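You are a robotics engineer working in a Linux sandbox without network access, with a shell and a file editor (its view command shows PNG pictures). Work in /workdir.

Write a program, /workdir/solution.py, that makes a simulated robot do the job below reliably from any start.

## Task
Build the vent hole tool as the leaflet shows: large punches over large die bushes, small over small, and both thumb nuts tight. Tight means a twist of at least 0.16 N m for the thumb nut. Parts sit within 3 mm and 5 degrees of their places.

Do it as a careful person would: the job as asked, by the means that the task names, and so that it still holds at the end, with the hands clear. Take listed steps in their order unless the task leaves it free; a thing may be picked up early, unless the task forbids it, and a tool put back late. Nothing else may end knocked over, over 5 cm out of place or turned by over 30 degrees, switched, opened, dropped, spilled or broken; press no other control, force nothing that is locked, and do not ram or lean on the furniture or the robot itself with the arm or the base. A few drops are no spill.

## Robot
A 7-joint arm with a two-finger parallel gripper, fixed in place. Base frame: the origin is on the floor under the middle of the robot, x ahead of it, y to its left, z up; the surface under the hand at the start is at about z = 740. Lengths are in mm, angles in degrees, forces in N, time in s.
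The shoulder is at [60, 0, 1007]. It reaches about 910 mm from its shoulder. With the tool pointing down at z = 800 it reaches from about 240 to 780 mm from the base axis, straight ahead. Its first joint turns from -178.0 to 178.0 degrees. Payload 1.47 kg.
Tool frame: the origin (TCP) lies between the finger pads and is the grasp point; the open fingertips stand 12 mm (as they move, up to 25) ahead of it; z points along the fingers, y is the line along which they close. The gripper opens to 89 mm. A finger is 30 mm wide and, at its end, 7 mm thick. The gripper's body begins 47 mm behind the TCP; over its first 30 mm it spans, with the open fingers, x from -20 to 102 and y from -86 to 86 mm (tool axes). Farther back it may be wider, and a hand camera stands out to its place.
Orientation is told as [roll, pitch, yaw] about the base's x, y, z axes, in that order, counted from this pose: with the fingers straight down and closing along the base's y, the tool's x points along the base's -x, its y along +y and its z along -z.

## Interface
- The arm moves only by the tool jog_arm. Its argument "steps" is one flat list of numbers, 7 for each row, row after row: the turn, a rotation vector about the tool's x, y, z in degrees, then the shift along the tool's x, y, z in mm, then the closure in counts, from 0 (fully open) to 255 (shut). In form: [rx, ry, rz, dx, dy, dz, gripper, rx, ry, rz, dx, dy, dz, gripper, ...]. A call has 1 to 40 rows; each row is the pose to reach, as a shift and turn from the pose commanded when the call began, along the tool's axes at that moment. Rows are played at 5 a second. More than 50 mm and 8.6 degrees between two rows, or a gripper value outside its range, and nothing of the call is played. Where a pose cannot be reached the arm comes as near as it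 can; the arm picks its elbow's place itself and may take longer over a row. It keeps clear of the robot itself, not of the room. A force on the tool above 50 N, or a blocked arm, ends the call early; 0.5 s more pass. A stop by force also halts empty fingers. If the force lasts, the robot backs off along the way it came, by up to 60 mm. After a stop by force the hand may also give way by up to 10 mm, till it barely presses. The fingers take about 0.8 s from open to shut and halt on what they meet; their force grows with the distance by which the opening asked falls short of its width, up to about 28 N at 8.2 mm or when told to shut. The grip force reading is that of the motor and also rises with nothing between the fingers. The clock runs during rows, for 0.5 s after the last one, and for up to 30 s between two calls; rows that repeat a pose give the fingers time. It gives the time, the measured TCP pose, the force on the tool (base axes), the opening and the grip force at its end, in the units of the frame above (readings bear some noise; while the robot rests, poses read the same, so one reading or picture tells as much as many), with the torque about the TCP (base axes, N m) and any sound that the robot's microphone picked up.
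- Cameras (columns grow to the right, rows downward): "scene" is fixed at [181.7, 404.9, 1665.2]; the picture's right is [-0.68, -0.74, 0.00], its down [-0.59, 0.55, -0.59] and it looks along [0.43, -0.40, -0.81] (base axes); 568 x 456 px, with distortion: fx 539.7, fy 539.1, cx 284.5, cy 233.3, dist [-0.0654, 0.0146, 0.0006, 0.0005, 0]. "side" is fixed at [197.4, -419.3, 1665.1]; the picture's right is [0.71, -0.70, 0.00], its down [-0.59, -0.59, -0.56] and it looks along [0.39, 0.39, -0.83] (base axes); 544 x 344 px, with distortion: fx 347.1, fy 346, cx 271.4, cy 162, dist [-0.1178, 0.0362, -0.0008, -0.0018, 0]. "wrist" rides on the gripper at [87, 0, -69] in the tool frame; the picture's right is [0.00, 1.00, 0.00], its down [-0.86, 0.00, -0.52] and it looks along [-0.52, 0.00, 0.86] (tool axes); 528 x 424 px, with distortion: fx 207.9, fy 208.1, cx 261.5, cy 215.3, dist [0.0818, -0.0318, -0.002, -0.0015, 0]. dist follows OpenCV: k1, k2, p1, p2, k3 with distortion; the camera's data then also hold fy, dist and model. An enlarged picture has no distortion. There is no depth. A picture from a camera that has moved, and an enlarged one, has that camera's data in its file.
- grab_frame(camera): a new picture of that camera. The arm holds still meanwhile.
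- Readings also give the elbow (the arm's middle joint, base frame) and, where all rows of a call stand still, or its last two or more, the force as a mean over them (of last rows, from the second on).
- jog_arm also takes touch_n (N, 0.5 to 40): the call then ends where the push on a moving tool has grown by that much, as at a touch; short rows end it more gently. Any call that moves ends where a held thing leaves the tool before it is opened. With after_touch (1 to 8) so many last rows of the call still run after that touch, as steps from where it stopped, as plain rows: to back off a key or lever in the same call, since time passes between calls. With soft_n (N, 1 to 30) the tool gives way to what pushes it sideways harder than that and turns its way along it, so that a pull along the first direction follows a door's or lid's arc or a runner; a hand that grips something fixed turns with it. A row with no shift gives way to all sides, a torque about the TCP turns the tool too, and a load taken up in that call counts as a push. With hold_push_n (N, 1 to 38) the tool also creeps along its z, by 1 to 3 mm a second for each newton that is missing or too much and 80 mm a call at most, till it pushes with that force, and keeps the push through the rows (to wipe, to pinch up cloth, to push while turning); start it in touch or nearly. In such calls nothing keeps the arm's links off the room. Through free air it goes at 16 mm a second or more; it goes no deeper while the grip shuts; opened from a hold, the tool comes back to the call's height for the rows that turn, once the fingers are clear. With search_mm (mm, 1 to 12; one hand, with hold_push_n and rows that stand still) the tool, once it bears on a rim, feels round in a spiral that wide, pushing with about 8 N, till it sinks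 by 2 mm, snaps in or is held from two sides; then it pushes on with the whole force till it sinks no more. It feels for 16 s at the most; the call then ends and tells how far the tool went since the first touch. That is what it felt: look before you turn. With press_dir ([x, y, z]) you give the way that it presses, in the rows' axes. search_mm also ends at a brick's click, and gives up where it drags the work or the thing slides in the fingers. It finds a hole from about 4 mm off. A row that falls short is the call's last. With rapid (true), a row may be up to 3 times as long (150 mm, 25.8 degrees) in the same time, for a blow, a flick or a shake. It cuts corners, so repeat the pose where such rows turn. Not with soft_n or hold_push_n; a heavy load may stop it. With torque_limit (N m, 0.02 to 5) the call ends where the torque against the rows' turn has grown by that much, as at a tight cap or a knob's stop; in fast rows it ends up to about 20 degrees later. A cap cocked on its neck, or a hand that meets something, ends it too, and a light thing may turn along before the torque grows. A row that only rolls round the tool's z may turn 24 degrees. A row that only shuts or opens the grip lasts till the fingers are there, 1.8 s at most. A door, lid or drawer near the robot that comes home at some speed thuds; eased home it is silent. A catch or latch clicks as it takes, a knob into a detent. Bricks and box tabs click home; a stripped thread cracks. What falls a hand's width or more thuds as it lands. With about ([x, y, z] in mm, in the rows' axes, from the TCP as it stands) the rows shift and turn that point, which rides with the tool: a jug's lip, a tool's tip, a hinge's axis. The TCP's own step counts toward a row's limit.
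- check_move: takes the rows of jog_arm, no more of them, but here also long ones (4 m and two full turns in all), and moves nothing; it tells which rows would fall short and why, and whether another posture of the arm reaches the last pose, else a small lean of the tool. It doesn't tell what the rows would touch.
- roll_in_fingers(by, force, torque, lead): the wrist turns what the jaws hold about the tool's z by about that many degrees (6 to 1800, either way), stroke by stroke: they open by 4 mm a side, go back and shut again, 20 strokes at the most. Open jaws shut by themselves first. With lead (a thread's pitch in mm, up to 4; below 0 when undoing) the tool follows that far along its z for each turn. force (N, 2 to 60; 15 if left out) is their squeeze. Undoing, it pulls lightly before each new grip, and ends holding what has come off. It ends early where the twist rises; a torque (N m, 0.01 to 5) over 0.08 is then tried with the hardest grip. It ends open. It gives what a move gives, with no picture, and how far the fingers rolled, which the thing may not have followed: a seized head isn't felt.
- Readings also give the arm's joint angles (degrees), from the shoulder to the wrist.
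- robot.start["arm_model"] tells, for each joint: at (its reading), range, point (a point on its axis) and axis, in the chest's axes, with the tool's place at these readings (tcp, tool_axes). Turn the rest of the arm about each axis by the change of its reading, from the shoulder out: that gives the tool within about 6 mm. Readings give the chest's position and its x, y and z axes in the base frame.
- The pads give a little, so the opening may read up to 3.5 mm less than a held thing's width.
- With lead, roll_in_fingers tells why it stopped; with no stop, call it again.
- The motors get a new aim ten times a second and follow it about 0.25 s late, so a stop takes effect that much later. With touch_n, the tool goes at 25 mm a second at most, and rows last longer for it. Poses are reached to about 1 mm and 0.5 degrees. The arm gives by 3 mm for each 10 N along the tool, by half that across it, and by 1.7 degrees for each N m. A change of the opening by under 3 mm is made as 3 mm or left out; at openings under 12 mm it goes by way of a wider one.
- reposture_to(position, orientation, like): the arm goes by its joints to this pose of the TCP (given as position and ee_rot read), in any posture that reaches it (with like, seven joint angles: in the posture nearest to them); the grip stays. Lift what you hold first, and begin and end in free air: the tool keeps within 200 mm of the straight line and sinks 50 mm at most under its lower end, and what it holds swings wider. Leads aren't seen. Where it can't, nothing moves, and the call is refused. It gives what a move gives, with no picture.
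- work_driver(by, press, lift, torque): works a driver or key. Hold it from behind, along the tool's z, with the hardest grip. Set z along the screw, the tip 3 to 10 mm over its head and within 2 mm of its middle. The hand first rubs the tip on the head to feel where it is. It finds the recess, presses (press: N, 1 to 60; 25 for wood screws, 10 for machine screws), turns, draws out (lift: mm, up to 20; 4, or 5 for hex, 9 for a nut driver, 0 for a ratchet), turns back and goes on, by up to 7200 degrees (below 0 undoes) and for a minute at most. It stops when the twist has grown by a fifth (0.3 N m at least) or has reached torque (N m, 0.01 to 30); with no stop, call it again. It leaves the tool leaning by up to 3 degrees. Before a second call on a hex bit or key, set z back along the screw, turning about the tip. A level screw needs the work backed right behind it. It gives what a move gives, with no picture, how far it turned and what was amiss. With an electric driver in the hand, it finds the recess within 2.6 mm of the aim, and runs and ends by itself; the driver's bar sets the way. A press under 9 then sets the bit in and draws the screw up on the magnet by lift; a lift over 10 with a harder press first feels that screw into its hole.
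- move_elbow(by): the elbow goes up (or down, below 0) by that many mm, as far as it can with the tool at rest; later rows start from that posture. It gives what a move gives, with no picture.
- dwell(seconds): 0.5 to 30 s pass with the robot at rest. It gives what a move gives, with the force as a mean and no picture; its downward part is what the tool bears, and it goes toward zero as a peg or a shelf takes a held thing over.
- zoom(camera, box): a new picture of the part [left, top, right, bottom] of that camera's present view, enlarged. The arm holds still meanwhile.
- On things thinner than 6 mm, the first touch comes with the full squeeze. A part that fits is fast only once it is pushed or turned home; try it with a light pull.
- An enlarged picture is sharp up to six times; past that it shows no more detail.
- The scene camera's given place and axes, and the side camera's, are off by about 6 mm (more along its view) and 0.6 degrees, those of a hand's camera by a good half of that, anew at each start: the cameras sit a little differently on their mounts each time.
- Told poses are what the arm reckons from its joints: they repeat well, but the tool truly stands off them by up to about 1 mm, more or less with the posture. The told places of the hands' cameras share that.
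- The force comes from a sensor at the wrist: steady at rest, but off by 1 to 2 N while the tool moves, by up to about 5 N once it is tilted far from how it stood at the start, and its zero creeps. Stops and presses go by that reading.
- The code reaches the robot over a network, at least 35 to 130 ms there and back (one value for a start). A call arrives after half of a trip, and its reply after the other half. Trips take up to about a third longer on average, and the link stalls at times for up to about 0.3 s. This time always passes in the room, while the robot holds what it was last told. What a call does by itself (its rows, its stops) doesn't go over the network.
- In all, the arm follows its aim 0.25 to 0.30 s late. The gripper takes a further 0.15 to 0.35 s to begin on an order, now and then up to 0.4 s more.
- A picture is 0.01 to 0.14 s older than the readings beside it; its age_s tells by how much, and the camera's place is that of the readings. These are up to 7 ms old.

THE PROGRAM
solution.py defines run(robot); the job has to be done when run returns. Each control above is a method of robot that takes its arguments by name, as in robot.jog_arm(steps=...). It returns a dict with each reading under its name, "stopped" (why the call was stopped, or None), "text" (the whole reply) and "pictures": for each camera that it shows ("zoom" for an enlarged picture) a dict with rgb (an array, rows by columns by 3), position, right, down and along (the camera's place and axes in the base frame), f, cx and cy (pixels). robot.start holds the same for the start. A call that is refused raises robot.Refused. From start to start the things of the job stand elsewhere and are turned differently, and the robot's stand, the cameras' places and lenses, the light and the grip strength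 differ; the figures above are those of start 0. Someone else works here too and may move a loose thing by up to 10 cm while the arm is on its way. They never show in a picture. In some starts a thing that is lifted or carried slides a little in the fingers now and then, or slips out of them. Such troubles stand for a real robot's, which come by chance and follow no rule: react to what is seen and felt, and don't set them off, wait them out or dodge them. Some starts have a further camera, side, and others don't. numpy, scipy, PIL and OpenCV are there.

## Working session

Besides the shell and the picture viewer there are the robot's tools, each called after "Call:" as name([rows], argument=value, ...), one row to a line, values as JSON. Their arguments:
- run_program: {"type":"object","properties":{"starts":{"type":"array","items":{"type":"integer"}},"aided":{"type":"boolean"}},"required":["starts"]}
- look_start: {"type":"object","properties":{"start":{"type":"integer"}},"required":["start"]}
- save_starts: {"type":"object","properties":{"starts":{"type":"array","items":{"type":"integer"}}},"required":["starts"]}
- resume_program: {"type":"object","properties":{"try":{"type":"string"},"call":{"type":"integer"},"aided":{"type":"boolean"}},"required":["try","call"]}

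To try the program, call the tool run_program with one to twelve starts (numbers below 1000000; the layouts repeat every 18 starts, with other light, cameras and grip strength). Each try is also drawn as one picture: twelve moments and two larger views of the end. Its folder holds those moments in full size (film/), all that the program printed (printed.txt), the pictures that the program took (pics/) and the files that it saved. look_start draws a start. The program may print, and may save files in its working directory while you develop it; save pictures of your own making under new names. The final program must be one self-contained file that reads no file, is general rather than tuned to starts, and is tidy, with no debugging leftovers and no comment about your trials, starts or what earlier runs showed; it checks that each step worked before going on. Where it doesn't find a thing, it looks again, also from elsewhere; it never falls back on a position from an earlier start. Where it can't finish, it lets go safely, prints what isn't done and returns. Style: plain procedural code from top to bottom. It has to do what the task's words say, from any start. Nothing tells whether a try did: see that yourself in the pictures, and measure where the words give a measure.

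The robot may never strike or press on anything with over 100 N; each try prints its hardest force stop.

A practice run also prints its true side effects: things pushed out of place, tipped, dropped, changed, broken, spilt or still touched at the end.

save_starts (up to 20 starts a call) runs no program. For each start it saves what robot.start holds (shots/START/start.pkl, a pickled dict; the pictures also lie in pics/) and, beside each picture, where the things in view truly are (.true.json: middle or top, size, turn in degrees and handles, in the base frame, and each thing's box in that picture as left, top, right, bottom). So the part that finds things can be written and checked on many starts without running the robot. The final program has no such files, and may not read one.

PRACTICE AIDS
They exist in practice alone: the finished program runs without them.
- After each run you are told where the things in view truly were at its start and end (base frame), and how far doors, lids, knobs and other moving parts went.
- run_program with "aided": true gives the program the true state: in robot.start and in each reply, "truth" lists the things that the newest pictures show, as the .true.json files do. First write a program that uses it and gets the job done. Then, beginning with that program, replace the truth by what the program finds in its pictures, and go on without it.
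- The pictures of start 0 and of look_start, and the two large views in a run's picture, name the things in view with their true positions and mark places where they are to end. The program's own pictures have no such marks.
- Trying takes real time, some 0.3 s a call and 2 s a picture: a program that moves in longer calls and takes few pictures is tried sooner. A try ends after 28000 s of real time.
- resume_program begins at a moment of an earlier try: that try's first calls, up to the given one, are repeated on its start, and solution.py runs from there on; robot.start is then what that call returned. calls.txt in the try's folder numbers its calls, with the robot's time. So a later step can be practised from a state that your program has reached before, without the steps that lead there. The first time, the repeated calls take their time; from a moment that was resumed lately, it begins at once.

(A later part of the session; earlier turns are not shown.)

```bash
cd /workdir; cat src/20_motion.py src/30_vision.py
```

```text
# ---------------------------------------------------------------- moving the arm

def wrap(angle):
    return (angle + 180.0) % 360.0 - 180.0


def heading(yaw):
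    return np.array([np.cos(np.radians(yaw)), np.sin(np.radians(yaw)), 0.0])


def bearing(p):
    return np.degrees(np.arctan2(p[1] - SHOULDER[1], p[0] - SHOULDER[0]))


def radius(p):
    return np.hypot(p[0] - SHOULDER[0], p[1] - SHOULDER[1])


def polar(r, angle, z):
    return np.array([SHOULDER[0], SHOULDER[1], z]) + r * heading(angle)


def at_height(p, z):
    return np.array([p[0], p[1], z], float)


def tool_axes(yaw, tilt=0.0):
    out, c, s = heading(yaw), np.cos(np.radians(tilt)), np.sin(np.radians(tilt))
    return np.column_stack([c * out + s * UP, [out[1], -out[0], 0.0], s * out - c * UP])


def told_pose():
    reply = arm["reply"]
    axes = Rotation.from_euler("xyz", reply["ee_rot"], degrees=True).as_matrix() @ FINGERS_DOWN
    return np.array(reply["position"], float), axes


def yaw_and_tilt(axes):
    yaw = np.degrees(np.arctan2(axes[0, 1], -axes[1, 1]))
    return yaw, np.degrees(np.arctan2(axes[2, 0], -axes[2, 2]))


def stretch(p, axes):
    """Distance from the shoulder to the wrist for this tool pose; the arm is straight at 648."""
    v = p - 247.0 * axes[:, 2] - SHOULDER
    along = v @ axes[:, 2]
    return np.hypot(along, np.linalg.norm(v - along * axes[:, 2]) - 76.0)


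def reachable(p, yaw, tilt=0.0, most=643.0):
    axes = tool_axes(yaw, tilt)
    wrist = p - 247.0 * axes[:, 2]
    return 215.0 < stretch(p, axes) < most and radius(wrist) > 230.0 and abs(wrap(yaw - bearing(wrist))) < 165.0


def counts(gap):
    return float(np.clip(255.0 * (1.0 - gap / FULL_GAP), 0, 255))


def take_reply(reply):
    """After a call that ends where it will, the aim is known only as well as the arm tells its pose."""
    arm["reply"] = reply
    arm["aim"], arm["exact"] = told_pose(), False
    return reply


def play(robot, poses, **options):
    """Runs through (point, axes) poses. Returns why the robot stopped, or None."""
    for first in range(0, len(poses), 40):
        chunk = poses[first:first + 40]
        (p0, axes0), exact = arm["aim"], arm["exact"]
        rows = []
        for p, axes in chunk:
            turn = Rotation.from_matrix(axes0.T @ axes).as_rotvec(degrees=True)
            rows += [*turn, *(axes0.T @ (p - p0)), arm["grip"]]
        reply = take_reply(robot.jog_arm(steps=[round(float(v), 3) for v in rows], **options))
        stop = reply["stopped"] or ("out of reach" if "out of reach" in reply["text"] else None)
        if stop and "as much as was asked" not in stop: dbg("   stop:", stop, told_pose()[0] - chunk[-1][0], reply["ft_force"])  #DBG
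        if "sound" in reply or "heard" in reply["text"]: dbg("   sound:", reply.get("sound"), reply["text"][-150:].replace("\n", " | "))  #DBG
        if stop and "left the tool" in stop:
            arm["lost"] = True
        if stop or "hold_push_n" in options:
            return stop
        arm["aim"], arm["exact"] = chunk[-1], exact
    return None


def aimed_pose():
    return (arm["aim"][0], *yaw_and_tilt(arm["aim"][1]))


def path(start, goal, step=45.0):
    """Rows along a straight line, eased at both ends; the hand never turns through the wrist's end stop."""
    (p0, yaw0, tilt0), (p, yaw, tilt) = start, goal
    turn = wrap(bearing(p) - bearing(p0)) + wrap(yaw - bearing(p)) - wrap(yaw0 - bearing(p0))
    n = int(np.ceil(max(np.linalg.norm(p - p0) / step, np.hypot(turn, tilt - tilt0) / 7.8, 1)))
    parts = np.ones(n) if n == 1 else np.r_[0.5, np.ones(n - 1), 0.4, 0.1]
    return [(p0 + s * (p - p0), tool_axes(yaw0 + s * turn, tilt0 + s * (tilt - tilt0)))
            for s in np.cumsum(parts) / parts.sum()]


def move(robot, p, yaw, tilt=0.0, step=45.0, **options):
    return play(robot, path(aimed_pose(), (p, yaw, tilt), step), **options)


def reposture(robot, p, yaw, tilt, like):
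    """Goes to a pose in free air by the joints, in the posture nearest to like."""
    axes = tool_axes(yaw, tilt)
    angles = Rotation.from_matrix(axes @ FINGERS_DOWN).as_euler("xyz", degrees=True)
    try:
        reply = take_reply(robot.reposture_to(position=[float(v) for v in p], orientation=[float(v) for v in angles],
                                              like=[float(v) for v in like]))
    except robot.Refused as e:
        dbg("   refused", e)  #DBG
        return "refused"
    if not reply["stopped"]:
        arm["aim"], arm["exact"] = (np.array(p, float), axes), True
    return reply["stopped"]


def stand_upright(robot, angle):
    """Brings the hand high above the table, with the elbow up and the joints far from their ends."""
    return reposture(robot, polar(500.0, angle, 1065.0), angle, 21.0, [angle, 15.0, 0.0, 105.0, 0.0, 60.0, 0.0])


def hold_still(robot, rows=2, **options):
    return play(robot, [arm["aim"]] * rows, **options)


def set_gap(robot, gap):
    arm["grip"] = counts(gap)
    return hold_still(robot, 1)


def rise_by(robot, height, step=20.0):
    p, yaw, tilt = aimed_pose()
    return move(robot, p + height * UP, yaw, tilt, step)


def lower_to(robot, z, step, **options):
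    """Straight down in even steps."""
    p, axes = arm["aim"]
    count = max(int(np.ceil((p[2] - z) / step)), 1)
    stop = play(robot, [(at_height(p, h), axes) for h in np.linspace(p[2], z, count + 1)[1:]], **options)
    if stop and "on the row's line" in stop:
        arm["aim"] = (at_height(p, arm["aim"][0][2]), axes)
    return stop


# ---------------------------------------------------------------- taking pictures

def take_view(robot, target, zoom):
    """An enlarged wrist picture about a point, with the tool's pose at that moment."""
    p, axes = told_pose()
    lens = arm["lens"]
    height, width = lens["rgb"].shape[:2]
    ray = MOUNT_AXES.T @ (axes.T @ (target - p) - MOUNT_AT)
    xy = ray[:2] / ray[2]
    r2 = min(xy @ xy, 2.0)
    centre = np.array([lens["cx"], lens["cy"]]) + lens["f"] * xy * (1 + lens["dist"][0] * r2 + lens["dist"][1] * r2 * r2)
    half = np.array([width, height]) / (2.0 * zoom)
    centre = np.clip(centre, half, np.array([width, height]) - half)
    box = [int(round(v)) for v in (*(centre - half), *(centre + half))]
    picture = robot.zoom(camera="wrist", box=box)["pictures"]["zoom"]
    view = {"rgb": picture["rgb"], "f": picture["f"], "centre": np.array([picture["cx"], picture["cy"]]),
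            "tool": (p, axes), "gap": arm["reply"]["finger_gap"]}
    LOG.append(dict(view, time=arm["reply"]["time"], joints=arm["reply"]["joint angles"], tag=arm.get("tag"), target=np.array(target), held=arm.get("held")))  #DBG
    return view


def pose_to_view(target, yaw, tilt, distance):
    """The TCP's place from which the wrist camera looks straight at a point."""
    axes = tool_axes(yaw, tilt)
    return target - axes @ (MOUNT_AT + distance * MOUNT_AXES[:, 2])


# ---------------------------------------------------------------- edges in pictures

def camera_of(view, mount=None):
    """Place and axes of the camera; mount is the measured shift and turn of it on its bracket."""
    mount = arm["mount"] if mount is None else mount
    p, axes = view["tool"]
    nominal = axes @ MOUNT_AXES
    return p + axes @ MOUNT_AT + nominal @ mount[:3], nominal @ cv2.Rodrigues(np.radians(mount[3:]))[0]


def project(view, points, mount=None):
    eye, axes = camera_of(view, mount)
    q = (points - eye) @ axes
    return q[..., :2] / np.maximum(q[..., 2:], 1.0) * view["f"] + view["centre"]


def sample(image, uv):
    flat = np.clip(uv.reshape(-1, 2), -1e4, 1e4).astype(np.float32)
    padded = np.resize(flat, (-(-len(flat) // 256), 256, 2))
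    values = cv2.remap(image, padded, None, cv2.INTER_LINEAR, borderMode=cv2.BORDER_CONSTANT)
    return values.reshape(-1, *image.shape[2:])[:len(flat)].reshape(uv.shape[:-1] + image.shape[2:])


def open_area(view):
    """1 where the picture isn't covered by the hand itself."""
    if "open" not in view:
        mask = np.zeros(view["rgb"].shape[:2], np.uint8)
        p, axes = view["tool"]
        for low, high in hand_boxes(view["gap"])[:-3]:
            corners = np.array(np.meshgrid(*zip(low - 1.5, high + 1.5))).reshape(3, -1).T
            corners[:, 2] = np.maximum(corners[:, 2], -75.0)
            hull = cv2.convexHull(np.clip(project(view, p + corners @ axes.T), -2e4, 2e4).astype(np.int32))
            cv2.fillConvexPoly(mask, hull, 1)
        mask[:3], mask[-3:], mask[:, :3], mask[:, -3:] = 1, 1, 1, 1
        view["open"] = 1.0 - mask.astype(np.float32)
    return view["open"]


def smooth(view):
    if "smooth" not in view:
        view["smooth"] = cv2.GaussianBlur(view["rgb"].astype(np.float32), (0, 0), 0.8)
    return view["smooth"]


def edge_field(image):
    """Edge strength, 0 to 1 and the same in light and shade, times (cos, sin) of twice the edge's angle."""
    gx, gy = cv2.Sobel(image, -1, 1, 0) / 8, cv2.Sobel(image, -1, 0, 1) / 8
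    field = np.dstack([(gx * gx - gy * gy).sum(2), 2 * (gx * gy).sum(2)])
    field /= ((cv2.GaussianBlur(image.mean(2), (0, 0), 2.0) + 20.0) ** 2)[..., None]
    return field / (np.linalg.norm(field, axis=2, keepdims=True) + 0.06 ** 2)


def edge_match(view, uv, normal):
    """How well the picture's edges lie along model edges with these normals, and which of them are in sight."""
    if "edges" not in view:
        view["edges"] = edge_field(smooth(view))
    a, b = normal[..., 0], normal[..., 1]
    field, seen = sample(view["edges"], uv), sample(open_area(view), uv)
    return seen * (field[..., 0] * (a * a - b * b) + field[..., 1] * 2 * a * b), seen


def project_edges(view, points, tangents):
    uv = project(view, points)
    step = project(view, points + 0.2 * tangents) - uv
    return uv, step[..., ::-1] * [-1, 1] / (np.linalg.norm(step, axis=-1, keepdims=True) + 1e-9)


def best_overlay(view, uv, normal, reach, sizes):
    """The model's edges, shifted and scaled as a whole to where they match the picture best."""
    steps = np.arange(-reach, reach + 1.0, 1.5)
    shifts = np.stack(np.meshgrid(steps, steps), -1).reshape(-1, 1, 2)
    scaled = [uv.mean(0) + size * (uv - uv.mean(0)) for size in sizes]
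    scores = np.array([edge_match(view, shape[::2] + shifts, normal[::2])[0].sum(1) for shape in scaled])
    size, shift = np.unravel_index(scores.argmax(), scores.shape)
    edge = scaled[size] + shifts[shift]
    return edge, sample(open_area(view), edge)


def nearest_edges(view, uv, normal, reach):
    """For each model point: the picture's edge next to it and a weight."""
    offsets = np.arange(-np.ceil(reach) - 1, np.ceil(reach) + 1.1, 0.5)
    profile = sample(smooth(view), uv[:, None] + offsets[None, :, None] * normal[:, None])
    slope = np.linalg.norm(profile[:, 2:] - profile[:, :-2], axis=2) / (profile.mean((1, 2))[:, None] + 15.0)
    left, middle, right, offsets = slope[:, :-2], slope[:, 1:-1], slope[:, 2:], offsets[2:-2]
    merit = np.minimum(middle, 0.2) * ((middle >= left) & (middle >= right)) * np.exp(-(offsets / reach) ** 2)
    pick = (np.arange(len(uv)), merit.argmax(1))
    left, middle, right = left[pick], middle[pick], right[pick]
    found = offsets[pick[1]] + np.clip(0.25 * (left - right) / np.minimum(left - 2 * middle + right, -1e-6), -0.5, 0.5)
    seen = np.minimum(sample(open_area(view), uv - reach * normal), sample(open_area(view), uv + reach * normal)) > 0.99
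    return uv + found[:, None] * normal, np.clip((middle - 0.025) / 0.1, 0, 1) * seen * (merit[pick] > 0)


def fit_edges(views, outline, place, start, reaches, calibrate=False):
    """Adjusts the values that place a model until its outline lies on the pictures' edges.

    outline(eye) gives the model's edges as seen from a point in its own frame, place(values) gives
    its origin and axes, reaches tell how far (mm) edges are sought in each round. Beyond 5 mm the
    outline is sought as a whole.
    """
    values, n = np.array(start, float), len(start)
    for reach in reaches:
        origin, axes = place(values)
        pairs = []
        for view in views:
            eye = camera_of(view)[0]
            points, tangents = outline((eye - origin) @ axes)
            scale = view["f"] / np.linalg.norm(eye - origin)
            uv, normal = project_edges(view, origin + points @ axes.T, tangents @ axes.T)
            if reach > 5.0:
                edge, weight = best_overlay(view, uv, normal, reach * scale, np.linspace(0.96, 1.04, 9) if calibrate else [1.0])
            else:
                edge, weight = nearest_edges(view, uv, normal, max(reach * scale, 1.5))
            keep = weight > 0
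            pairs.append((view, points[keep], edge[keep], normal[keep] * (weight[keep] / scale ** 0.5)[:, None]))
        if sum(len(pair[1]) for pair in pairs) < 12:
            break

        def misfit(x):
            origin, axes = place(x[:n])
            mount = x[n:] if calibrate else None
            terms = [((project(view, origin + points @ axes.T, mount) - edge) * normal).sum(1)
                     for view, points, edge, normal in pairs]
            return np.concatenate(terms + [0.02 * (x - first)])

        first = np.r_[values, arm["mount"]] if calibrate else values
        step = least_squares(lambda change: misfit(first + change), np.zeros(len(first)), loss="cauchy",
                             f_scale=max(0.4 * reach, 0.2), max_nfev=8).x
        values = (first + step)[:n]
        if calibrate:
            arm["mount"] = (first + step)[n:]
    return values


def support(views, outline, origin, axes):
    """The share of a placed model's outline that the pictures bear out; -1 if none shows it."""
    total, count = 0.0, 0.0
    for view in views:
        points, tangents = outline((camera_of(view)[0] - origin) @ axes)
        match, seen = edge_match(view, *project_edges(view, origin + points @ axes.T, tangents @ axes.T))
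        if seen.mean() > 0.2:
            total, count = total + match.sum(), count + seen.sum()
    return total / count if count else -1.0


def views_of(views, p):
    return [view for view in views if sample(open_area(view), project(view, p[None]))[0] > 0.5]


# ---------------------------------------------------------------- searching a level plane

def plane_edges(views, z, corner, shape, cell):
    """The mean edge field of the pictures on the plane at height z; rows run along x, columns along y."""
    total, weight = np.zeros(shape + (2,), np.float32), np.zeros(shape, np.float32)
    for view in views:
        eye, axes = camera_of(view)
        lens = np.array([[view["f"], 0, view["centre"][0]], [0, view["f"], view["centre"][1]], [0, 0, 1]])
        warp = lens @ axes.T @ np.column_stack([[0, cell, 0], [cell, 0, 0], at_height(corner, z) - eye])
        flags = cv2.INTER_LINEAR | cv2.WARP_INVERSE_MAP
        seen = cv2.erode(cv2.warpPerspective(open_area(view), warp, shape[::-1], flags=flags), np.ones((5, 5)))
        seen *= warp[2, 0] * np.arange(shape[1]) + warp[2, 1] * np.arange(shape[0])[:, None] + warp[2, 2] > 20
        x, y, w, h = cv2.boundingRect((seen > 0).astype(np.uint8))
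        if w and h:
            blur = 0.4 * cell * view["f"] / abs(eye[2] - z)
            source = cv2.GaussianBlur(smooth(view), (0, 0), blur) if blur > 0.7 else smooth(view)
            flat = cv2.warpPerspective(source, warp @ [[1, 0, x], [0, 1, y], [0, 0, 1]], (w, h), flags=flags)
            total[y:y + h, x:x + w] += edge_field(flat) * seen[y:y + h, x:x + w, None]
            weight += seen
    return total / np.maximum(weight, 1.0)[..., None]


def plane_match(field, points, tangents, cell):
    """The match of a flat outline with a plane's edge field, for every place of the outline's origin."""
    half = int(np.abs(points[:, :2]).max() / cell) + 3
    kernel = np.zeros((2 * half + 1, 2 * half + 1, 2), np.float32)
    a, b = tangents[:, 1], tangents[:, 0]
    low = np.floor(points[:, :2] / cell).astype(int)
    part = points[:, :2] / cell - low
    for i, j in ((0, 0), (0, 1), (1, 0), (1, 1)):
        share = np.abs(1 - i - part[:, 0]) * np.abs(1 - j - part[:, 1]) / len(points)
        np.add.at(kernel, (low[:, 0] + half + i, low[:, 1] + half + j), np.c_[b * b - a * a, -2 * a * b] * share[:, None])
    return sum(cv2.filter2D(field[..., k], -1, kernel[..., k], borderType=cv2.BORDER_CONSTANT) for k in (0, 1))


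def peaks(score, count, apart):
    score, found = score.copy(), []
    for _ in range(count):
        i, j = np.unravel_index(score.argmax(), score.shape)
        found.append((i, j, score[i, j]))
        score[max(i - apart, 0):i + apart + 1, max(j - apart, 0):j + apart + 1] = -1
    return found
```

```bash
cd /workdir; cat src/35_models.py src/40_find.py
```

```text
# ---------------------------------------------------------------- outlines of the things

def ring(x, r, z, count=None):
    angle = np.linspace(0, 2 * np.pi, count or int(16 + 3 * r), endpoint=False)
    c, s = np.cos(angle), np.sin(angle)
    return np.c_[x + r * c, r * s, np.full(len(c), z)], np.c_[-s, c, 0 * c]


def segment(a, b, spacing=2.0):
    a, b = np.array(a, float), np.array(b, float)
    length = np.linalg.norm(b - a)
    count = max(int(length / spacing), 2)
    return a + np.outer((np.arange(count) + 0.5) / count, b - a), np.tile((b - a) / length, (count, 1))


def flanks(x, r, low, high, eye, spacing=2.0):
    """The two contour lines of an upright cylinder."""
    toward = np.arctan2(eye[1], eye[0] - x)
    spread = np.arccos(min(r / max(np.hypot(eye[0] - x, eye[1]), 1e-6), 1.0))
    feet = [(x + r * np.cos(a), r * np.sin(a)) for a in (toward - spread, toward + spread)]
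    return [segment((*foot, low), (*foot, high), spacing) for foot in feet]


def joined(pieces):
    return np.vstack([p for p, _ in pieces]), np.vstack([t for _, t in pieces])


def cylinder_outline(r, low, high, chamfers, eye, bore, inner_edges):
    """What shows of a chamfered cylinder: its contour and, with inner_edges, the near rim of the end in view."""
    sight = eye - [0, 0, (low + high) / 2]
    side_on = np.hypot(*sight[:2]) / np.linalg.norm(sight)
    pieces = []
    if side_on * (high - low) > 2.5 and np.hypot(*sight[:2]) > 2 * r:
        pieces += flanks(0.0, r, low + chamfers[0], high - chamfers[1], eye, 1.5 / side_on)
    for z, outward, chamfer in ((low, -1.0, chamfers[0]), (high, 1.0, chamfers[1])):
        points, tangents = ring(0.0, r, z - outward * chamfer)
        near = ((eye - points)[:, :2] * points[:, :2]).sum(1) / r > 0.12 * np.linalg.norm(sight)
        if outward * (eye[2] - z) <= 0:
            pieces.append((points[near], tangents[near]))
            continue
        shown = ~near | (inner_edges and chamfer != 0.5)
        pieces.append((points[shown], tangents[shown]))
        if inner_edges and chamfer:
            pieces.append((ring(0.0, r - chamfer, z, len(points))[0][near], tangents[near]))
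        if bore:
            pieces.append(ring(0.0, bore, z, 48))
    return joined(pieces)


def round_outline(kind, eye):
    shape = ROUND[kind]
    r, h, chamfer = shape["r"], shape["h"], shape["chamfer"]
    if "shank" not in shape:
        return cylinder_outline(r, 0.0, h, (chamfer, chamfer), eye, shape["bore"], True)
    neck = h - shape["head"]
    points, tangents = cylinder_outline(shape["shank"], 0.0, neck, (shape["point"], 0.0), eye, 0.0, False)
    shown = points[:, 2] < neck
    if eye[2] > neck:
        crossing = points + (eye - points) * ((neck - points[:, 2]) / (eye[2] - points[:, 2]))[:, None]
        shown &= np.hypot(crossing[:, 0], crossing[:, 1]) > r + 0.5
    return joined([(points[shown], tangents[shown]),
                   cylinder_outline(r, neck, h, (0.3, chamfer), eye, shape["bore"], shape["bore"] > 0)])


def oblong_top(kind):
    shape = OBLONG[kind]
    x, y, h = shape["l"] / 2, shape["w"] / 2, shape["h"]
    corners = [(-x, -y, h), (x, -y, h), (x, y, h), (-x, y, h)]
    sides = [segment(corners[k - 1], corners[k], 4.0 if k % 2 else 1.5) for k in range(4)]
    return joined(sides + [ring(at, r, h - depth) for at, r, depth in shape["holes"]])


def base_outline(eye):
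    pieces = [oblong_top("base")]
    for x in (-POST, POST):
        pieces += flanks(x, 5.95, 40.0, POST_SHOULDER - 2, eye, 3.0) + [ring(x, 3.0, POST_TIP)]
        pieces += flanks(x, 3.95, POST_SHOULDER + 3, POST_TIP - 2, eye)
    return joined(pieces)


def leaflet_outline():
    """The sheet's lower edge and sides, and the upright lines that frame its lowest drawings."""
    def on_sheet(x, s):
        return x, -s * np.sin(LEAFLET_LEAN), 2.0 + s * np.cos(LEAFLET_LEAN)
    half = LEAFLET_WIDTH / 2
    return joined([segment(on_sheet(-half, 0), on_sheet(half, 0), 8.0)]
                  + [segment(on_sheet(x, 3), on_sheet(x, 90), 3.0) for x in (-half, half)])


def outline_of(kind):
    if kind in ROUND:
        return lambda eye: round_outline(kind, eye)
    if kind == "base":
        return base_outline
    fixed = leaflet_outline() if kind == "leaflet" else oblong_top(kind)
    return lambda eye: fixed


def yawed(yaw):
    return np.column_stack([heading(yaw), heading(yaw + 90), UP])


def pose_on_table(kind, x, y, yaw=0.0, lying=False, z=TABLE):
    """Origin (middle of the foot) and axes of a thing. A lying round part points its top along yaw."""
    if not lying:
        return np.array([x, y, z]), yawed(yaw)
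    shape = ROUND[kind]
    foot = shape.get("shank", shape["r"])
    rise = np.arctan2(shape["r"] - foot, shape["h"] - shape.get("head", 0.0))
    axis = np.cos(rise) * heading(yaw) + np.sin(rise) * UP
    across = heading(yaw + 90)
    origin = np.array([x, y, z + foot * np.cos(rise)]) - shape["h"] / 2 * np.cos(rise) * heading(yaw)
    return origin, np.column_stack([np.cross(across, axis), across, axis])


def pose_of(thing):
    return pose_on_table(thing["kind"], thing["x"], thing["y"], thing["yaw"], thing["lying"], thing["z"])


def spot(thing):
    return np.array([thing["x"], thing["y"], thing["z"]])


def height_of(thing):
    if thing["kind"] in ROUND:
        return 2 * ROUND[thing["kind"]]["r"] if thing["lying"] else ROUND[thing["kind"]]["h"]
    return OBLONG[thing["kind"]]["h"] if thing["kind"] in OBLONG else 0.0


def width_of(kind):
    return 2 * ROUND[kind]["r"] if kind in ROUND else OBLONG[kind]["w"]


def top_of(thing):
    return spot(thing) + height_of(thing) * UP


def new_thing(kind, x, y, yaw=0.0, lying=False, z=TABLE):
    return {"kind": kind, "x": float(x), "y": float(y), "z": z, "yaw": float(yaw), "lying": lying, "support": 0.0,
            "kinds": {kind: 1.0}}


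def refine(views, thing, reaches, calibrate=False, free_height=False):
    """Fits a thing's place to the pictures and notes how well they bear it out."""
    names = ["x", "y"] + ["yaw"] * (thing["lying"] or thing["kind"] not in ROUND) + ["z"] * free_height
    outline = outline_of(thing["kind"])
    values = fit_edges(views, outline, lambda v: pose_of({**thing, **dict(zip(names, v))}),
                       [thing[name] for name in names], reaches, calibrate)
    thing.update(zip(names, values))
    thing["support"] = support(views, outline, *pose_of(thing))
    return thing


def solids_of(thing):
    """A thing as boxes and cylinders: (origin, axes, half sizes, is a cylinder about its z)."""
    origin, axes = pose_of(thing)
    kind = thing["kind"]

    def solid(centre, half, is_round=False, turn=np.eye(3)):
        return origin + axes @ np.array(centre, float), axes @ turn, np.array(half, float), is_round

    if kind in ROUND:
        shape = ROUND[kind]
        return [solid((0, 0, shape["h"] / 2), (shape["r"], shape["r"], shape["h"] / 2), True)]
    if kind == "leaflet":
        back, high = LEAFLET_SLANT * np.sin(LEAFLET_LEAN), LEAFLET_SLANT * np.cos(LEAFLET_LEAN)
        half = (LEAFLET_WIDTH / 2 + 3, 5, LEAFLET_SLANT / 2 + 3)
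        return [solid((0, -back / 2, high / 2), half, turn=Rotation.from_rotvec([LEAFLET_LEAN, 0, 0]).as_matrix()),
                solid((0, -back, high / 4), (LEAFLET_WIDTH / 2 + 3, back / 2, high / 4))]
    shape = OBLONG[kind]
    solids = [solid((0, 0, shape["h"] / 2), (shape["l"] / 2, shape["w"] / 2, shape["h"] / 2))]
    if kind == "base":
        solids.append(solid((0, 0, 4.5), (123, 12, 4.5)))
        solids += [solid((x, 0, POST_TIP / 2), (6, 6, POST_TIP / 2), True) for x in (-POST, POST)]
    return solids


def distance_to(solid, points):
    """Signed distance of points from a solid."""
    origin, axes, half, is_round = solid
    q = np.abs((points - origin) @ axes)
    if is_round:
        excess = np.stack([np.hypot(q[..., 0], q[..., 1]) - half[0], q[..., 2] - half[2]], -1)
    else:
        excess = q - half
    return np.linalg.norm(np.maximum(excess, 0), axis=-1) + np.minimum(excess.max(-1), 0)


def distance_from(things, points):
    gaps = [distance_to(solid, points) for thing in things for solid in solids_of(thing)]
    return np.min(gaps, axis=0) if gaps else np.full(points.shape[:-1], 1e3)


# ---------------------------------------------------------------- finding the things

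def region_about(p, half, cell):
    return np.array([p[0] - half, p[1] - half]), (int(2 * half / cell),) * 2, cell


def whole_table(cell):
    return np.array([200.0, -700.0]), (int(780 / cell), int(1560 / cell)), cell


def colour_seen(views, points):
    """Redness and yellowness of a patch, relative to the table's colour; glare is discounted."""
    tints = []
    for view in views:
        uv = project(view, points)
        seen = sample(open_area(view), uv) > 0.99
        if seen.mean() > 0.5:
            if "table" not in view:
                pixels = smooth(view)[::6, ::6][open_area(view)[::6, ::6] > 0]
                plain = pixels[np.ptp(pixels, axis=1) < 0.35 * pixels.max(1)]
                view["table"] = np.median(plain if len(plain) > 50 else pixels, axis=0) + 4.0
            r, g, b = (np.median(sample(smooth(view), uv[seen]), axis=0) + 4.0) / view["table"]
            tints.append((np.log(r / g), np.log(g / b)))
    return max(tints, key=lambda tint: np.hypot(*tint)) if tints else None


def colour_of(views, thing):
    origin, axes = pose_of(thing)
    if thing["kind"] not in ROUND:
        points = segment((-70, 13, height_of(thing)), (70, 13, height_of(thing)), 5.0)[0]
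    elif thing["lying"]:
        shape = ROUND[thing["kind"]]
        points = segment((-shape["r"], 0, shape["h"] - shape.get("head", shape["h"]) + 1), (-shape["r"], 0, shape["h"] - 1), 1.0)[0]
    else:
        shape = ROUND[thing["kind"]]
        points = ring(0.0, (shape["r"] + shape["bore"]) / 2, shape["h"])[0]
    tint = colour_seen(views, origin + points @ axes.T)
    thing["tint"] = tint  #DBG
    if tint is None:
        return None
    redness, yellowness = tint
    if yellowness < -0.2 and redness < -0.15:
        return "blue"
    if redness > 0.3 and redness > 1.3 * yellowness:
        return "red"
    return "yellow" if yellowness > 0.25 else "grey"


def find_oblong(views, kind, region, others=()):
    """The best place of the base, the rack or a bar in a region, or None."""
    corner, shape, cell = region
    field = plane_edges(views, TABLE + OBLONG[kind]["h"], corner, shape, cell)
    points, tangents = oblong_top(kind)
    guesses = []
    for yaw in np.arange(0.0, 180.0, 3.0):
        score = plane_match(field, points @ yawed(yaw).T, tangents @ yawed(yaw).T, cell)
        guesses += [(value, *(corner + cell * np.array([i, j])), yaw) for i, j, value in peaks(score, 3, int(40 / cell))]
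    found = []
    for _, x, y, yaw in sorted(guesses, reverse=True):
        p = np.array([x, y, TABLE + 5])
        if len(found) < 6 and distance_from(others, p) > 10 and all(np.hypot(x - t["x"], y - t["y"]) > 12 for t in found):
            shown = views_of(views, p + 70 * heading(yaw)) + views_of(views, p - 70 * heading(yaw))
            shown = [view for view in views if any(view is other for other in shown)]
            found += [refine(shown, new_thing(kind, x, y, yaw + turn), (5.0, 2.5, 1.2)) for turn in (0, 180)]
    if kind == "striker bar":
        found = [thing for thing in found if colour_of(views, thing) == "blue"]
    best = max(found, key=lambda thing: thing["support"], default=None)
    dbg("oblong", kind, [(round(t["x"]), round(t["y"]), round(t["yaw"]), round(float(t["support"]), 2)) for t in found])  #DBG
    return best if best and best["support"] > (0.25 if kind == "base" else 0.4) else None


def find_leaflet(views, others):
    corner, shape, cell = whole_table(3.0)
    field = plane_edges(views, TABLE + 2.0, corner, shape, cell)
    points, tangents = segment((-LEAFLET_WIDTH / 2, 0, 0), (LEAFLET_WIDTH / 2, 0, 0), 3.0)
    guesses = []
    for yaw in np.arange(30.0, 170.0, 1.0):
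        score = plane_match(field, points @ yawed(yaw).T, tangents @ yawed(yaw).T, cell)
        score[:int((600 - corner[0]) / cell)] = 0
        guesses += [(value, *(corner + cell * np.array([i, j])), yaw) for i, j, value in peaks(score, 3, 3)]
    points, tangents = leaflet_outline()
    tried = []
    for _, x, y, yaw in sorted(guesses, reverse=True)[:40]:
        origins = np.array([x, y, TABLE]) + np.outer(np.arange(-120.0, 121.0, 1.5), heading(yaw))
        placed, along = origins[:, None] + points @ yawed(yaw).T, tangents @ yawed(yaw).T
        match, seen = np.sum([edge_match(view, *project_edges(view, placed, along)) for view in views], axis=0)
        score = (match / np.maximum(seen, 1.0)).mean(1)
        tried.append((score.max(), *origins[score.argmax(), :2], yaw))
    found = [refine(views, new_thing("leaflet", x, y, yaw), (3.0, 1.5)) for _, x, y, yaw in sorted(tried, reverse=True)[:4]]
    dbg("leaflet", [(round(t["x"]), round(t["y"]), round(t["yaw"]), round(float(t["support"]), 2)) for t in found], np.array(sorted(tried, reverse=True)[:4])[:, 0])  #DBG
    found = [thing for thing in found if thing["support"] > 0.3 and distance_from(others, spot(thing)) > 20]
    return max(found, key=lambda thing: thing["support"], default=None)


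def hidden_by(things, eye, p):
    return distance_from(things, p + np.outer(np.arange(4.0, 300.0, 3.0), (eye - p) / np.linalg.norm(eye - p))).min() < 0


def upright_guesses(views, region, least):
    corner, shape, cell = region
    fields = {h: plane_edges(views, TABLE + h, corner, shape, cell) for h in {s["h"] for s in ROUND.values()}}
    for kind, part in ROUND.items():
        circles = [ring(0.0, part["r"] - 0.3, 0.0, 60)] + ([ring(0.0, part["bore"], 0.0, 40)] if part["bore"] else [])
        score = plane_match(fields[part["h"]], *joined(circles), cell)
        for i, j, value in peaks(score, 40, int(8 / cell)):
            if value > 0.6 * least:
                yield new_thing(kind, *(corner + cell * np.array([i, j])))


def lying_guesses(views, region, kinds, others):
    corner, shape, cell = region
    cells = np.dstack([*np.meshgrid(*(corner[k] + cell * np.arange(shape[k]) for k in (0, 1)), indexing="ij"),
                       np.full(shape, TABLE + 4.0)])
    free = distance_from(others, cells) > 4.0
    for kind in kinds:
        field = plane_edges(views, TABLE + ROUND[kind]["r"], corner, shape, cell)
        yaws = np.arange(0.0, 360.0 if "shank" in ROUND[kind] else 180.0, 10.0)
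        scores = []
        for yaw in yaws:
            origin, axes = pose_on_table(kind, 0.0, 0.0, yaw, True)
            points, tangents = round_outline(kind, (1e4 * UP - origin) @ axes)
            points, tangents = origin + points @ axes.T, tangents @ axes.T
            level = np.abs(tangents[:, 2]) < 0.8
            along = tangents[level] / np.linalg.norm(tangents[level, :2], axis=1, keepdims=True)
            scores.append(plane_match(field, points[level], along, cell))
        scores = np.array(scores)
        for i, j, _ in peaks(scores.max(0) * free, 25, int(5 / cell)):
            for k in np.argsort(-scores[:, i, j])[:2]:
                yield new_thing(kind, *(corner + cell * np.array([i, j])), yaws[k], True)


def find_round(views, guesses, others, least):
    """The round parts that the pictures bear out, clear of the other things, the surest first."""
    fitted = []
    for thing in guesses:
        part = ROUND[thing["kind"]]
        if 200 < radius(spot(thing)) < 920 and distance_from(others, spot(thing) + 2 * UP) > 0.7 * part.get("shank", part["r"]):
            shown = [v for v in views_of(views, top_of(thing)) if not hidden_by(others, camera_of(v)[0], top_of(thing))]
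            if shown and colour_of(shown, thing) == part["colour"]:
                fitted.append(refine(shown, thing, (3.0, 2.0, 1.2, 0.6) if thing["lying"] else (1.2, 0.6)))
    found = []
    for thing in sorted(fitted, key=lambda thing: -thing["support"]):
        shown = views_of(views, top_of(thing))
        taken = [other for other in found if np.hypot(thing["x"] - other["x"], thing["y"] - other["y"]) < 15
                 or np.mean([apart_in(view, thing, other) < 7 for view in shown] or [1]) > 0.4]
        if thing["support"] > least and not taken:
            thing["kinds"] = {}
            found.append(thing)
        for other in taken or [thing]:
            other["kinds"].setdefault(thing["kind"], thing["support"])
    return found


def apart_in(view, thing, other):
    """How far (mm) the top of one part lies from the axis of another, as a picture shows them."""
    line = project(view, spot(other) + np.outer(np.linspace(0, height_of(other), 6), UP))
    scale = view["f"] / np.linalg.norm(camera_of(view)[0] - top_of(thing))
    return np.linalg.norm(line - project(view, top_of(thing)), axis=1).min() / scale
```

```bash
cd /workdir; cat src/50_world.py src/60_hand.py
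```

```text
# ---------------------------------------------------------------- learning the table

def survey(robot, shift):
    """Pictures of the whole table from a row of places high above it."""
    arm["tag"] = "survey"  #DBG
    arm["grip"] = 0.0
    angles = np.array([-40.0, -20.0, 0.0, 20.0, 40.0, 58.0]) + shift
    views = []
    for angle in angles if bearing(arm["aim"][0]) < 10 else angles[::-1]:
        travel(robot, polar(570.0 - 3.0 * abs(shift), angle, 1065.0), angle, 21.0)
        for reach, side in ((470.0, 0.0), (790.0, -120.0), (790.0, 120.0)):
            views.append(take_view(robot, polar(reach, angle, TABLE) + side * heading(angle + 90), 2.1))
    return views


def calibrate(robot, base):
    """Measures how the camera sits on the hand from several looks at the base, and with it the base's place."""
    arm["tag"] = "calib"  #DBG
    middle = top_of(base) + 20 * UP
    out = bearing(middle)
    along = out + (base["yaw"] - out) % 180.0
    views = []
    for yaw, tilt, distance in ((along - 180, 0, None), (along - 180, 27, 300), (out, 31, 340), (out, 5, 260),
                                (along, 27, 300), (along, 0, None)):
        p = pose_to_view(middle, yaw, tilt, distance) if distance else at_height(middle, 900.0)
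        if reachable(p, yaw, tilt):
            travel(robot, p, yaw, tilt)
            views.append(take_view(robot, middle + (0 if distance else 25) * heading(yaw), 2.3 if distance else 1.9))
    refine(views, base, (14.0,), calibrate=True)
    refine(views, base, (6.0, 2.5, 1.5, 0.8, 0.5), calibrate=True, free_height=True)
    dbg("base", brief(base), arm["mount"])  #DBG
    base["z"] = TABLE
    return base["support"] > 0.45


def take_stock(views):
    """Finds the rack, the leaflet and all loose parts in the pictures of a survey."""
    world["fixed"], world["loose"] = [world["base"]], []
    for kind in ("rack", "punch guide", "striker bar"):
        if not any(thing["kind"] == kind for thing in world["built"]):
            thing = find_oblong(views, kind, whole_table(3.0), all_things())
            world["fixed" if kind == "rack" else "loose"] += [thing] if thing else []
    world["leaflet"] = world.get("leaflet") or find_leaflet(views, all_things())
    world["fixed"] += [world["leaflet"]] if world["leaflet"] else []
    upright = find_round(views, upright_guesses(views, whole_table(1.0), 0.36), all_things(), 0.36)
    world["loose"] += [thing for thing in upright if thing["support"] > 0.55]
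    known = [thing["kind"] for thing in all_things()]
    missing = [kind for kind in ROUND if known.count(kind) < 2]
    if missing:
        world["loose"] += find_round(views, lying_guesses(views, whole_table(1.5), missing, all_things()), all_things(), 0.36)
    world["loose"] += [thing for thing in upright if thing["support"] <= 0.55]
    world["known"] = True
    dbg("stock", [brief(t) for t in world["fixed"] + world["loose"]])  #DBG


def look_over_table(robot):
    world["surveys"] += 1
    return survey(robot, (0.0, 7.0, -7.0, 3.0, -11.0)[(world["surveys"] - 1) % 5])


def learn_table(robot):
    for _ in range(3):
        views = look_over_table(robot)
        base = find_oblong(views, "base", whole_table(3.0))
        if base:
            world["base"], world["leaflet"] = base, find_leaflet(views, [base])
            world["fixed"] = [thing for thing in (base, world["leaflet"]) if thing]
            if calibrate(robot, base):
                world["leaflet"] = None
                take_stock(views)
                return True
            arm["mount"] = np.zeros(6)
    return False


def view_from_above(robot, thing, tilt_wanted=25.0, turn_wanted=0.0):
    """An enlarged picture of a thing from a quarter of a metre away."""
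    target, out = top_of(thing), bearing(spot(thing))
    solids = solids_near(target)
    ways = [(tilt, turn) for tilt in np.arange(9.0, 58.0, 8.0) for turn in np.arange(-90.0, 91.0, 22.5)]
    ways.sort(key=lambda way: abs(way[0] - tilt_wanted) + 0.1 * abs(way[1] - turn_wanted))
    for tilt, turn in ways:
        p = pose_to_view(target, out + turn, tilt, 250.0)
        if reachable(p, out + turn, tilt) and clearance(hand_points(89), p, tool_axes(out + turn, tilt), solids, 20.0) >= 20.0:
            travel(robot, p, out + turn, tilt)
            break
    return take_view(robot, target, 6.0 if thing["kind"] in ROUND else 2.0)


def look_closely(robot, thing):
    """Looks at a loose part from above and fits its kind and place. False if it isn't there."""
    arm["tag"] = "look " + thing["kind"]  #DBG
    view = view_from_above(robot, thing)
    kind = thing["kind"]
    kinds = [other for other in ROUND if ROUND[other]["colour"] == ROUND[kind]["colour"]] if kind in ROUND else [kind]
    turns = (0.0, 180.0) if thing["lying"] or kind in OBLONG else (0.0,)
    reaches = (8.0, 3.0, 1.5, 0.8, 0.5) if len(turns) > 1 else (8.0, 1.5, 0.8, 0.5)
    rivals = [refine([view], dict(thing, kind=other, yaw=thing["yaw"] + turn), reaches) for other in kinds for turn in turns]
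    rivals.sort(key=lambda rival: -rival["support"] - thing["kinds"].get(rival["kind"], 0.25))
    dbg(" look", brief(thing), "->", [brief(t) for t in rivals[:2]])  #DBG
    thing.update(rivals[0], kinds={rivals[0]["kind"]: rivals[0]["support"]})
    return thing["support"] > 0.45


def brief(t): return "%s %.1f,%.1f,%.1f y%.1f%s s%.2f" % (t["kind"], t["x"], t["y"], t["z"], t["yaw"], " LYING" * t["lying"], t["support"])  #DBG


# ---------------------------------------------------------------- room for the hand

def box_points(low, high, spacing):
    lines = [np.linspace(a, b, int(np.ceil((b - a) / spacing)) + 1) for a, b in zip(low, high)]
    grid = np.array(np.meshgrid(*lines)).reshape(3, -1).T
    return grid[(grid == low).any(1) | (grid == high).any(1)]


@lru_cache(maxsize=None)
def hand_points(gap):
    """Points on the hand's surface, in the tool frame."""
    return np.vstack([box_points(low, high, 3.0 if high[2] > 0 else 7.0 if high[2] > -70 else 14.0)
                      for low, high in hand_boxes(gap)])


def held_points():
    """Points on a box around the held part, in the tool frame."""
    if arm["held"] is None:
        return np.zeros((0, 3))
    kind, origin, axes = arm["held"]
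    half = solids_of(new_thing(kind, 0, 0))[0][2]
    return origin + (box_points(-half, half, 7.0) + half[2] * UP) @ axes.T


def all_things():
    return world["fixed"] + world["built"] + world["loose"]


def solids_near(p, but=None, within=300.0):
    solids = [solid for thing in all_things() if thing is not but for solid in solids_of(thing)]
    return [solid for solid in solids if distance_to(solid, p) < within]


def clearance(points, p, axes, solids, most=12.0):
    """The least distance of points that ride with the tool from the solids, counted up to most."""
    placed = p + points @ axes.T
    low, high, least = placed.min(0), placed.max(0), most
    for solid in solids:
        origin, turn, half, _ = solid
        extent = np.abs(turn) @ half + most
        if np.all(origin + extent > low) and np.all(origin - extent < high):
            near = placed[placed[:, 2] < origin[2] + extent[2]]
            near = near[np.all(np.abs(near - origin) < extent, axis=1)]
            if len(near):
                least = min(least, distance_to(solid, near).min())
    return least


def raised(pose, z):
    """The pose lifted to z, and drawn in as far as the arm's reach needs."""
    p, yaw, tilt = pose
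    p = at_height(p, max(z, p[2]))
    while stretch(p, tool_axes(yaw, tilt)) > 645.0 and radius(p) > 300.0:
        p = p - 3.0 * heading(bearing(p))
    return p, yaw, tilt


def travel(robot, p, yaw, tilt=0.0):
    """Goes to a pose, as high above the things as the hand and what it holds need."""
    start, goal = aimed_pose(), (p, yaw, tilt)
    points = np.vstack([hand_points(round(arm["reply"]["finger_gap"])), held_points()])
    solids = solids_near(p, within=2000.0)
    ways = []
    for z in (0.0, 830.0, 865.0, 905.0, 950.0, 1000.0, 1060.0):
        stops = [start] + [raised(pose, z) for pose in (start, goal) if pose[0][2] < z - 3] + [goal]
        shortfall = 0.0
        for q, axes in (pose for a, b in zip(stops, stops[1:]) for pose in path(a, b, 12.0)):
            wanted = min(12.0, 1.0 + 0.15 * min(np.linalg.norm((q - end[0])[:2]) + 2 * abs(wrap(yaw_and_tilt(axes)[0] - end[1]))
                                                for end in (start, goal)))
            shortfall = max(shortfall, wanted - clearance(points, q, axes, solids), stretch(q, axes) - 647.0,
                            200.0 - radius(q - 247.0 * axes[:, 2]))
        ways.append((shortfall, z, stops))
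        if shortfall <= 0:
            break
    shortfall, z, stops = min(ways, key=lambda way: way[:2])
    if shortfall > 0: dbg("   travel short", shortfall, z, start, goal)  #DBG
    stop = play(robot, [pose for a, b in zip(stops, stops[1:]) for pose in path(a, b)])
    if not stop and not arm["exact"]:
        reposture(robot, p, yaw, tilt, arm["reply"]["joint angles"])
    return stop
```

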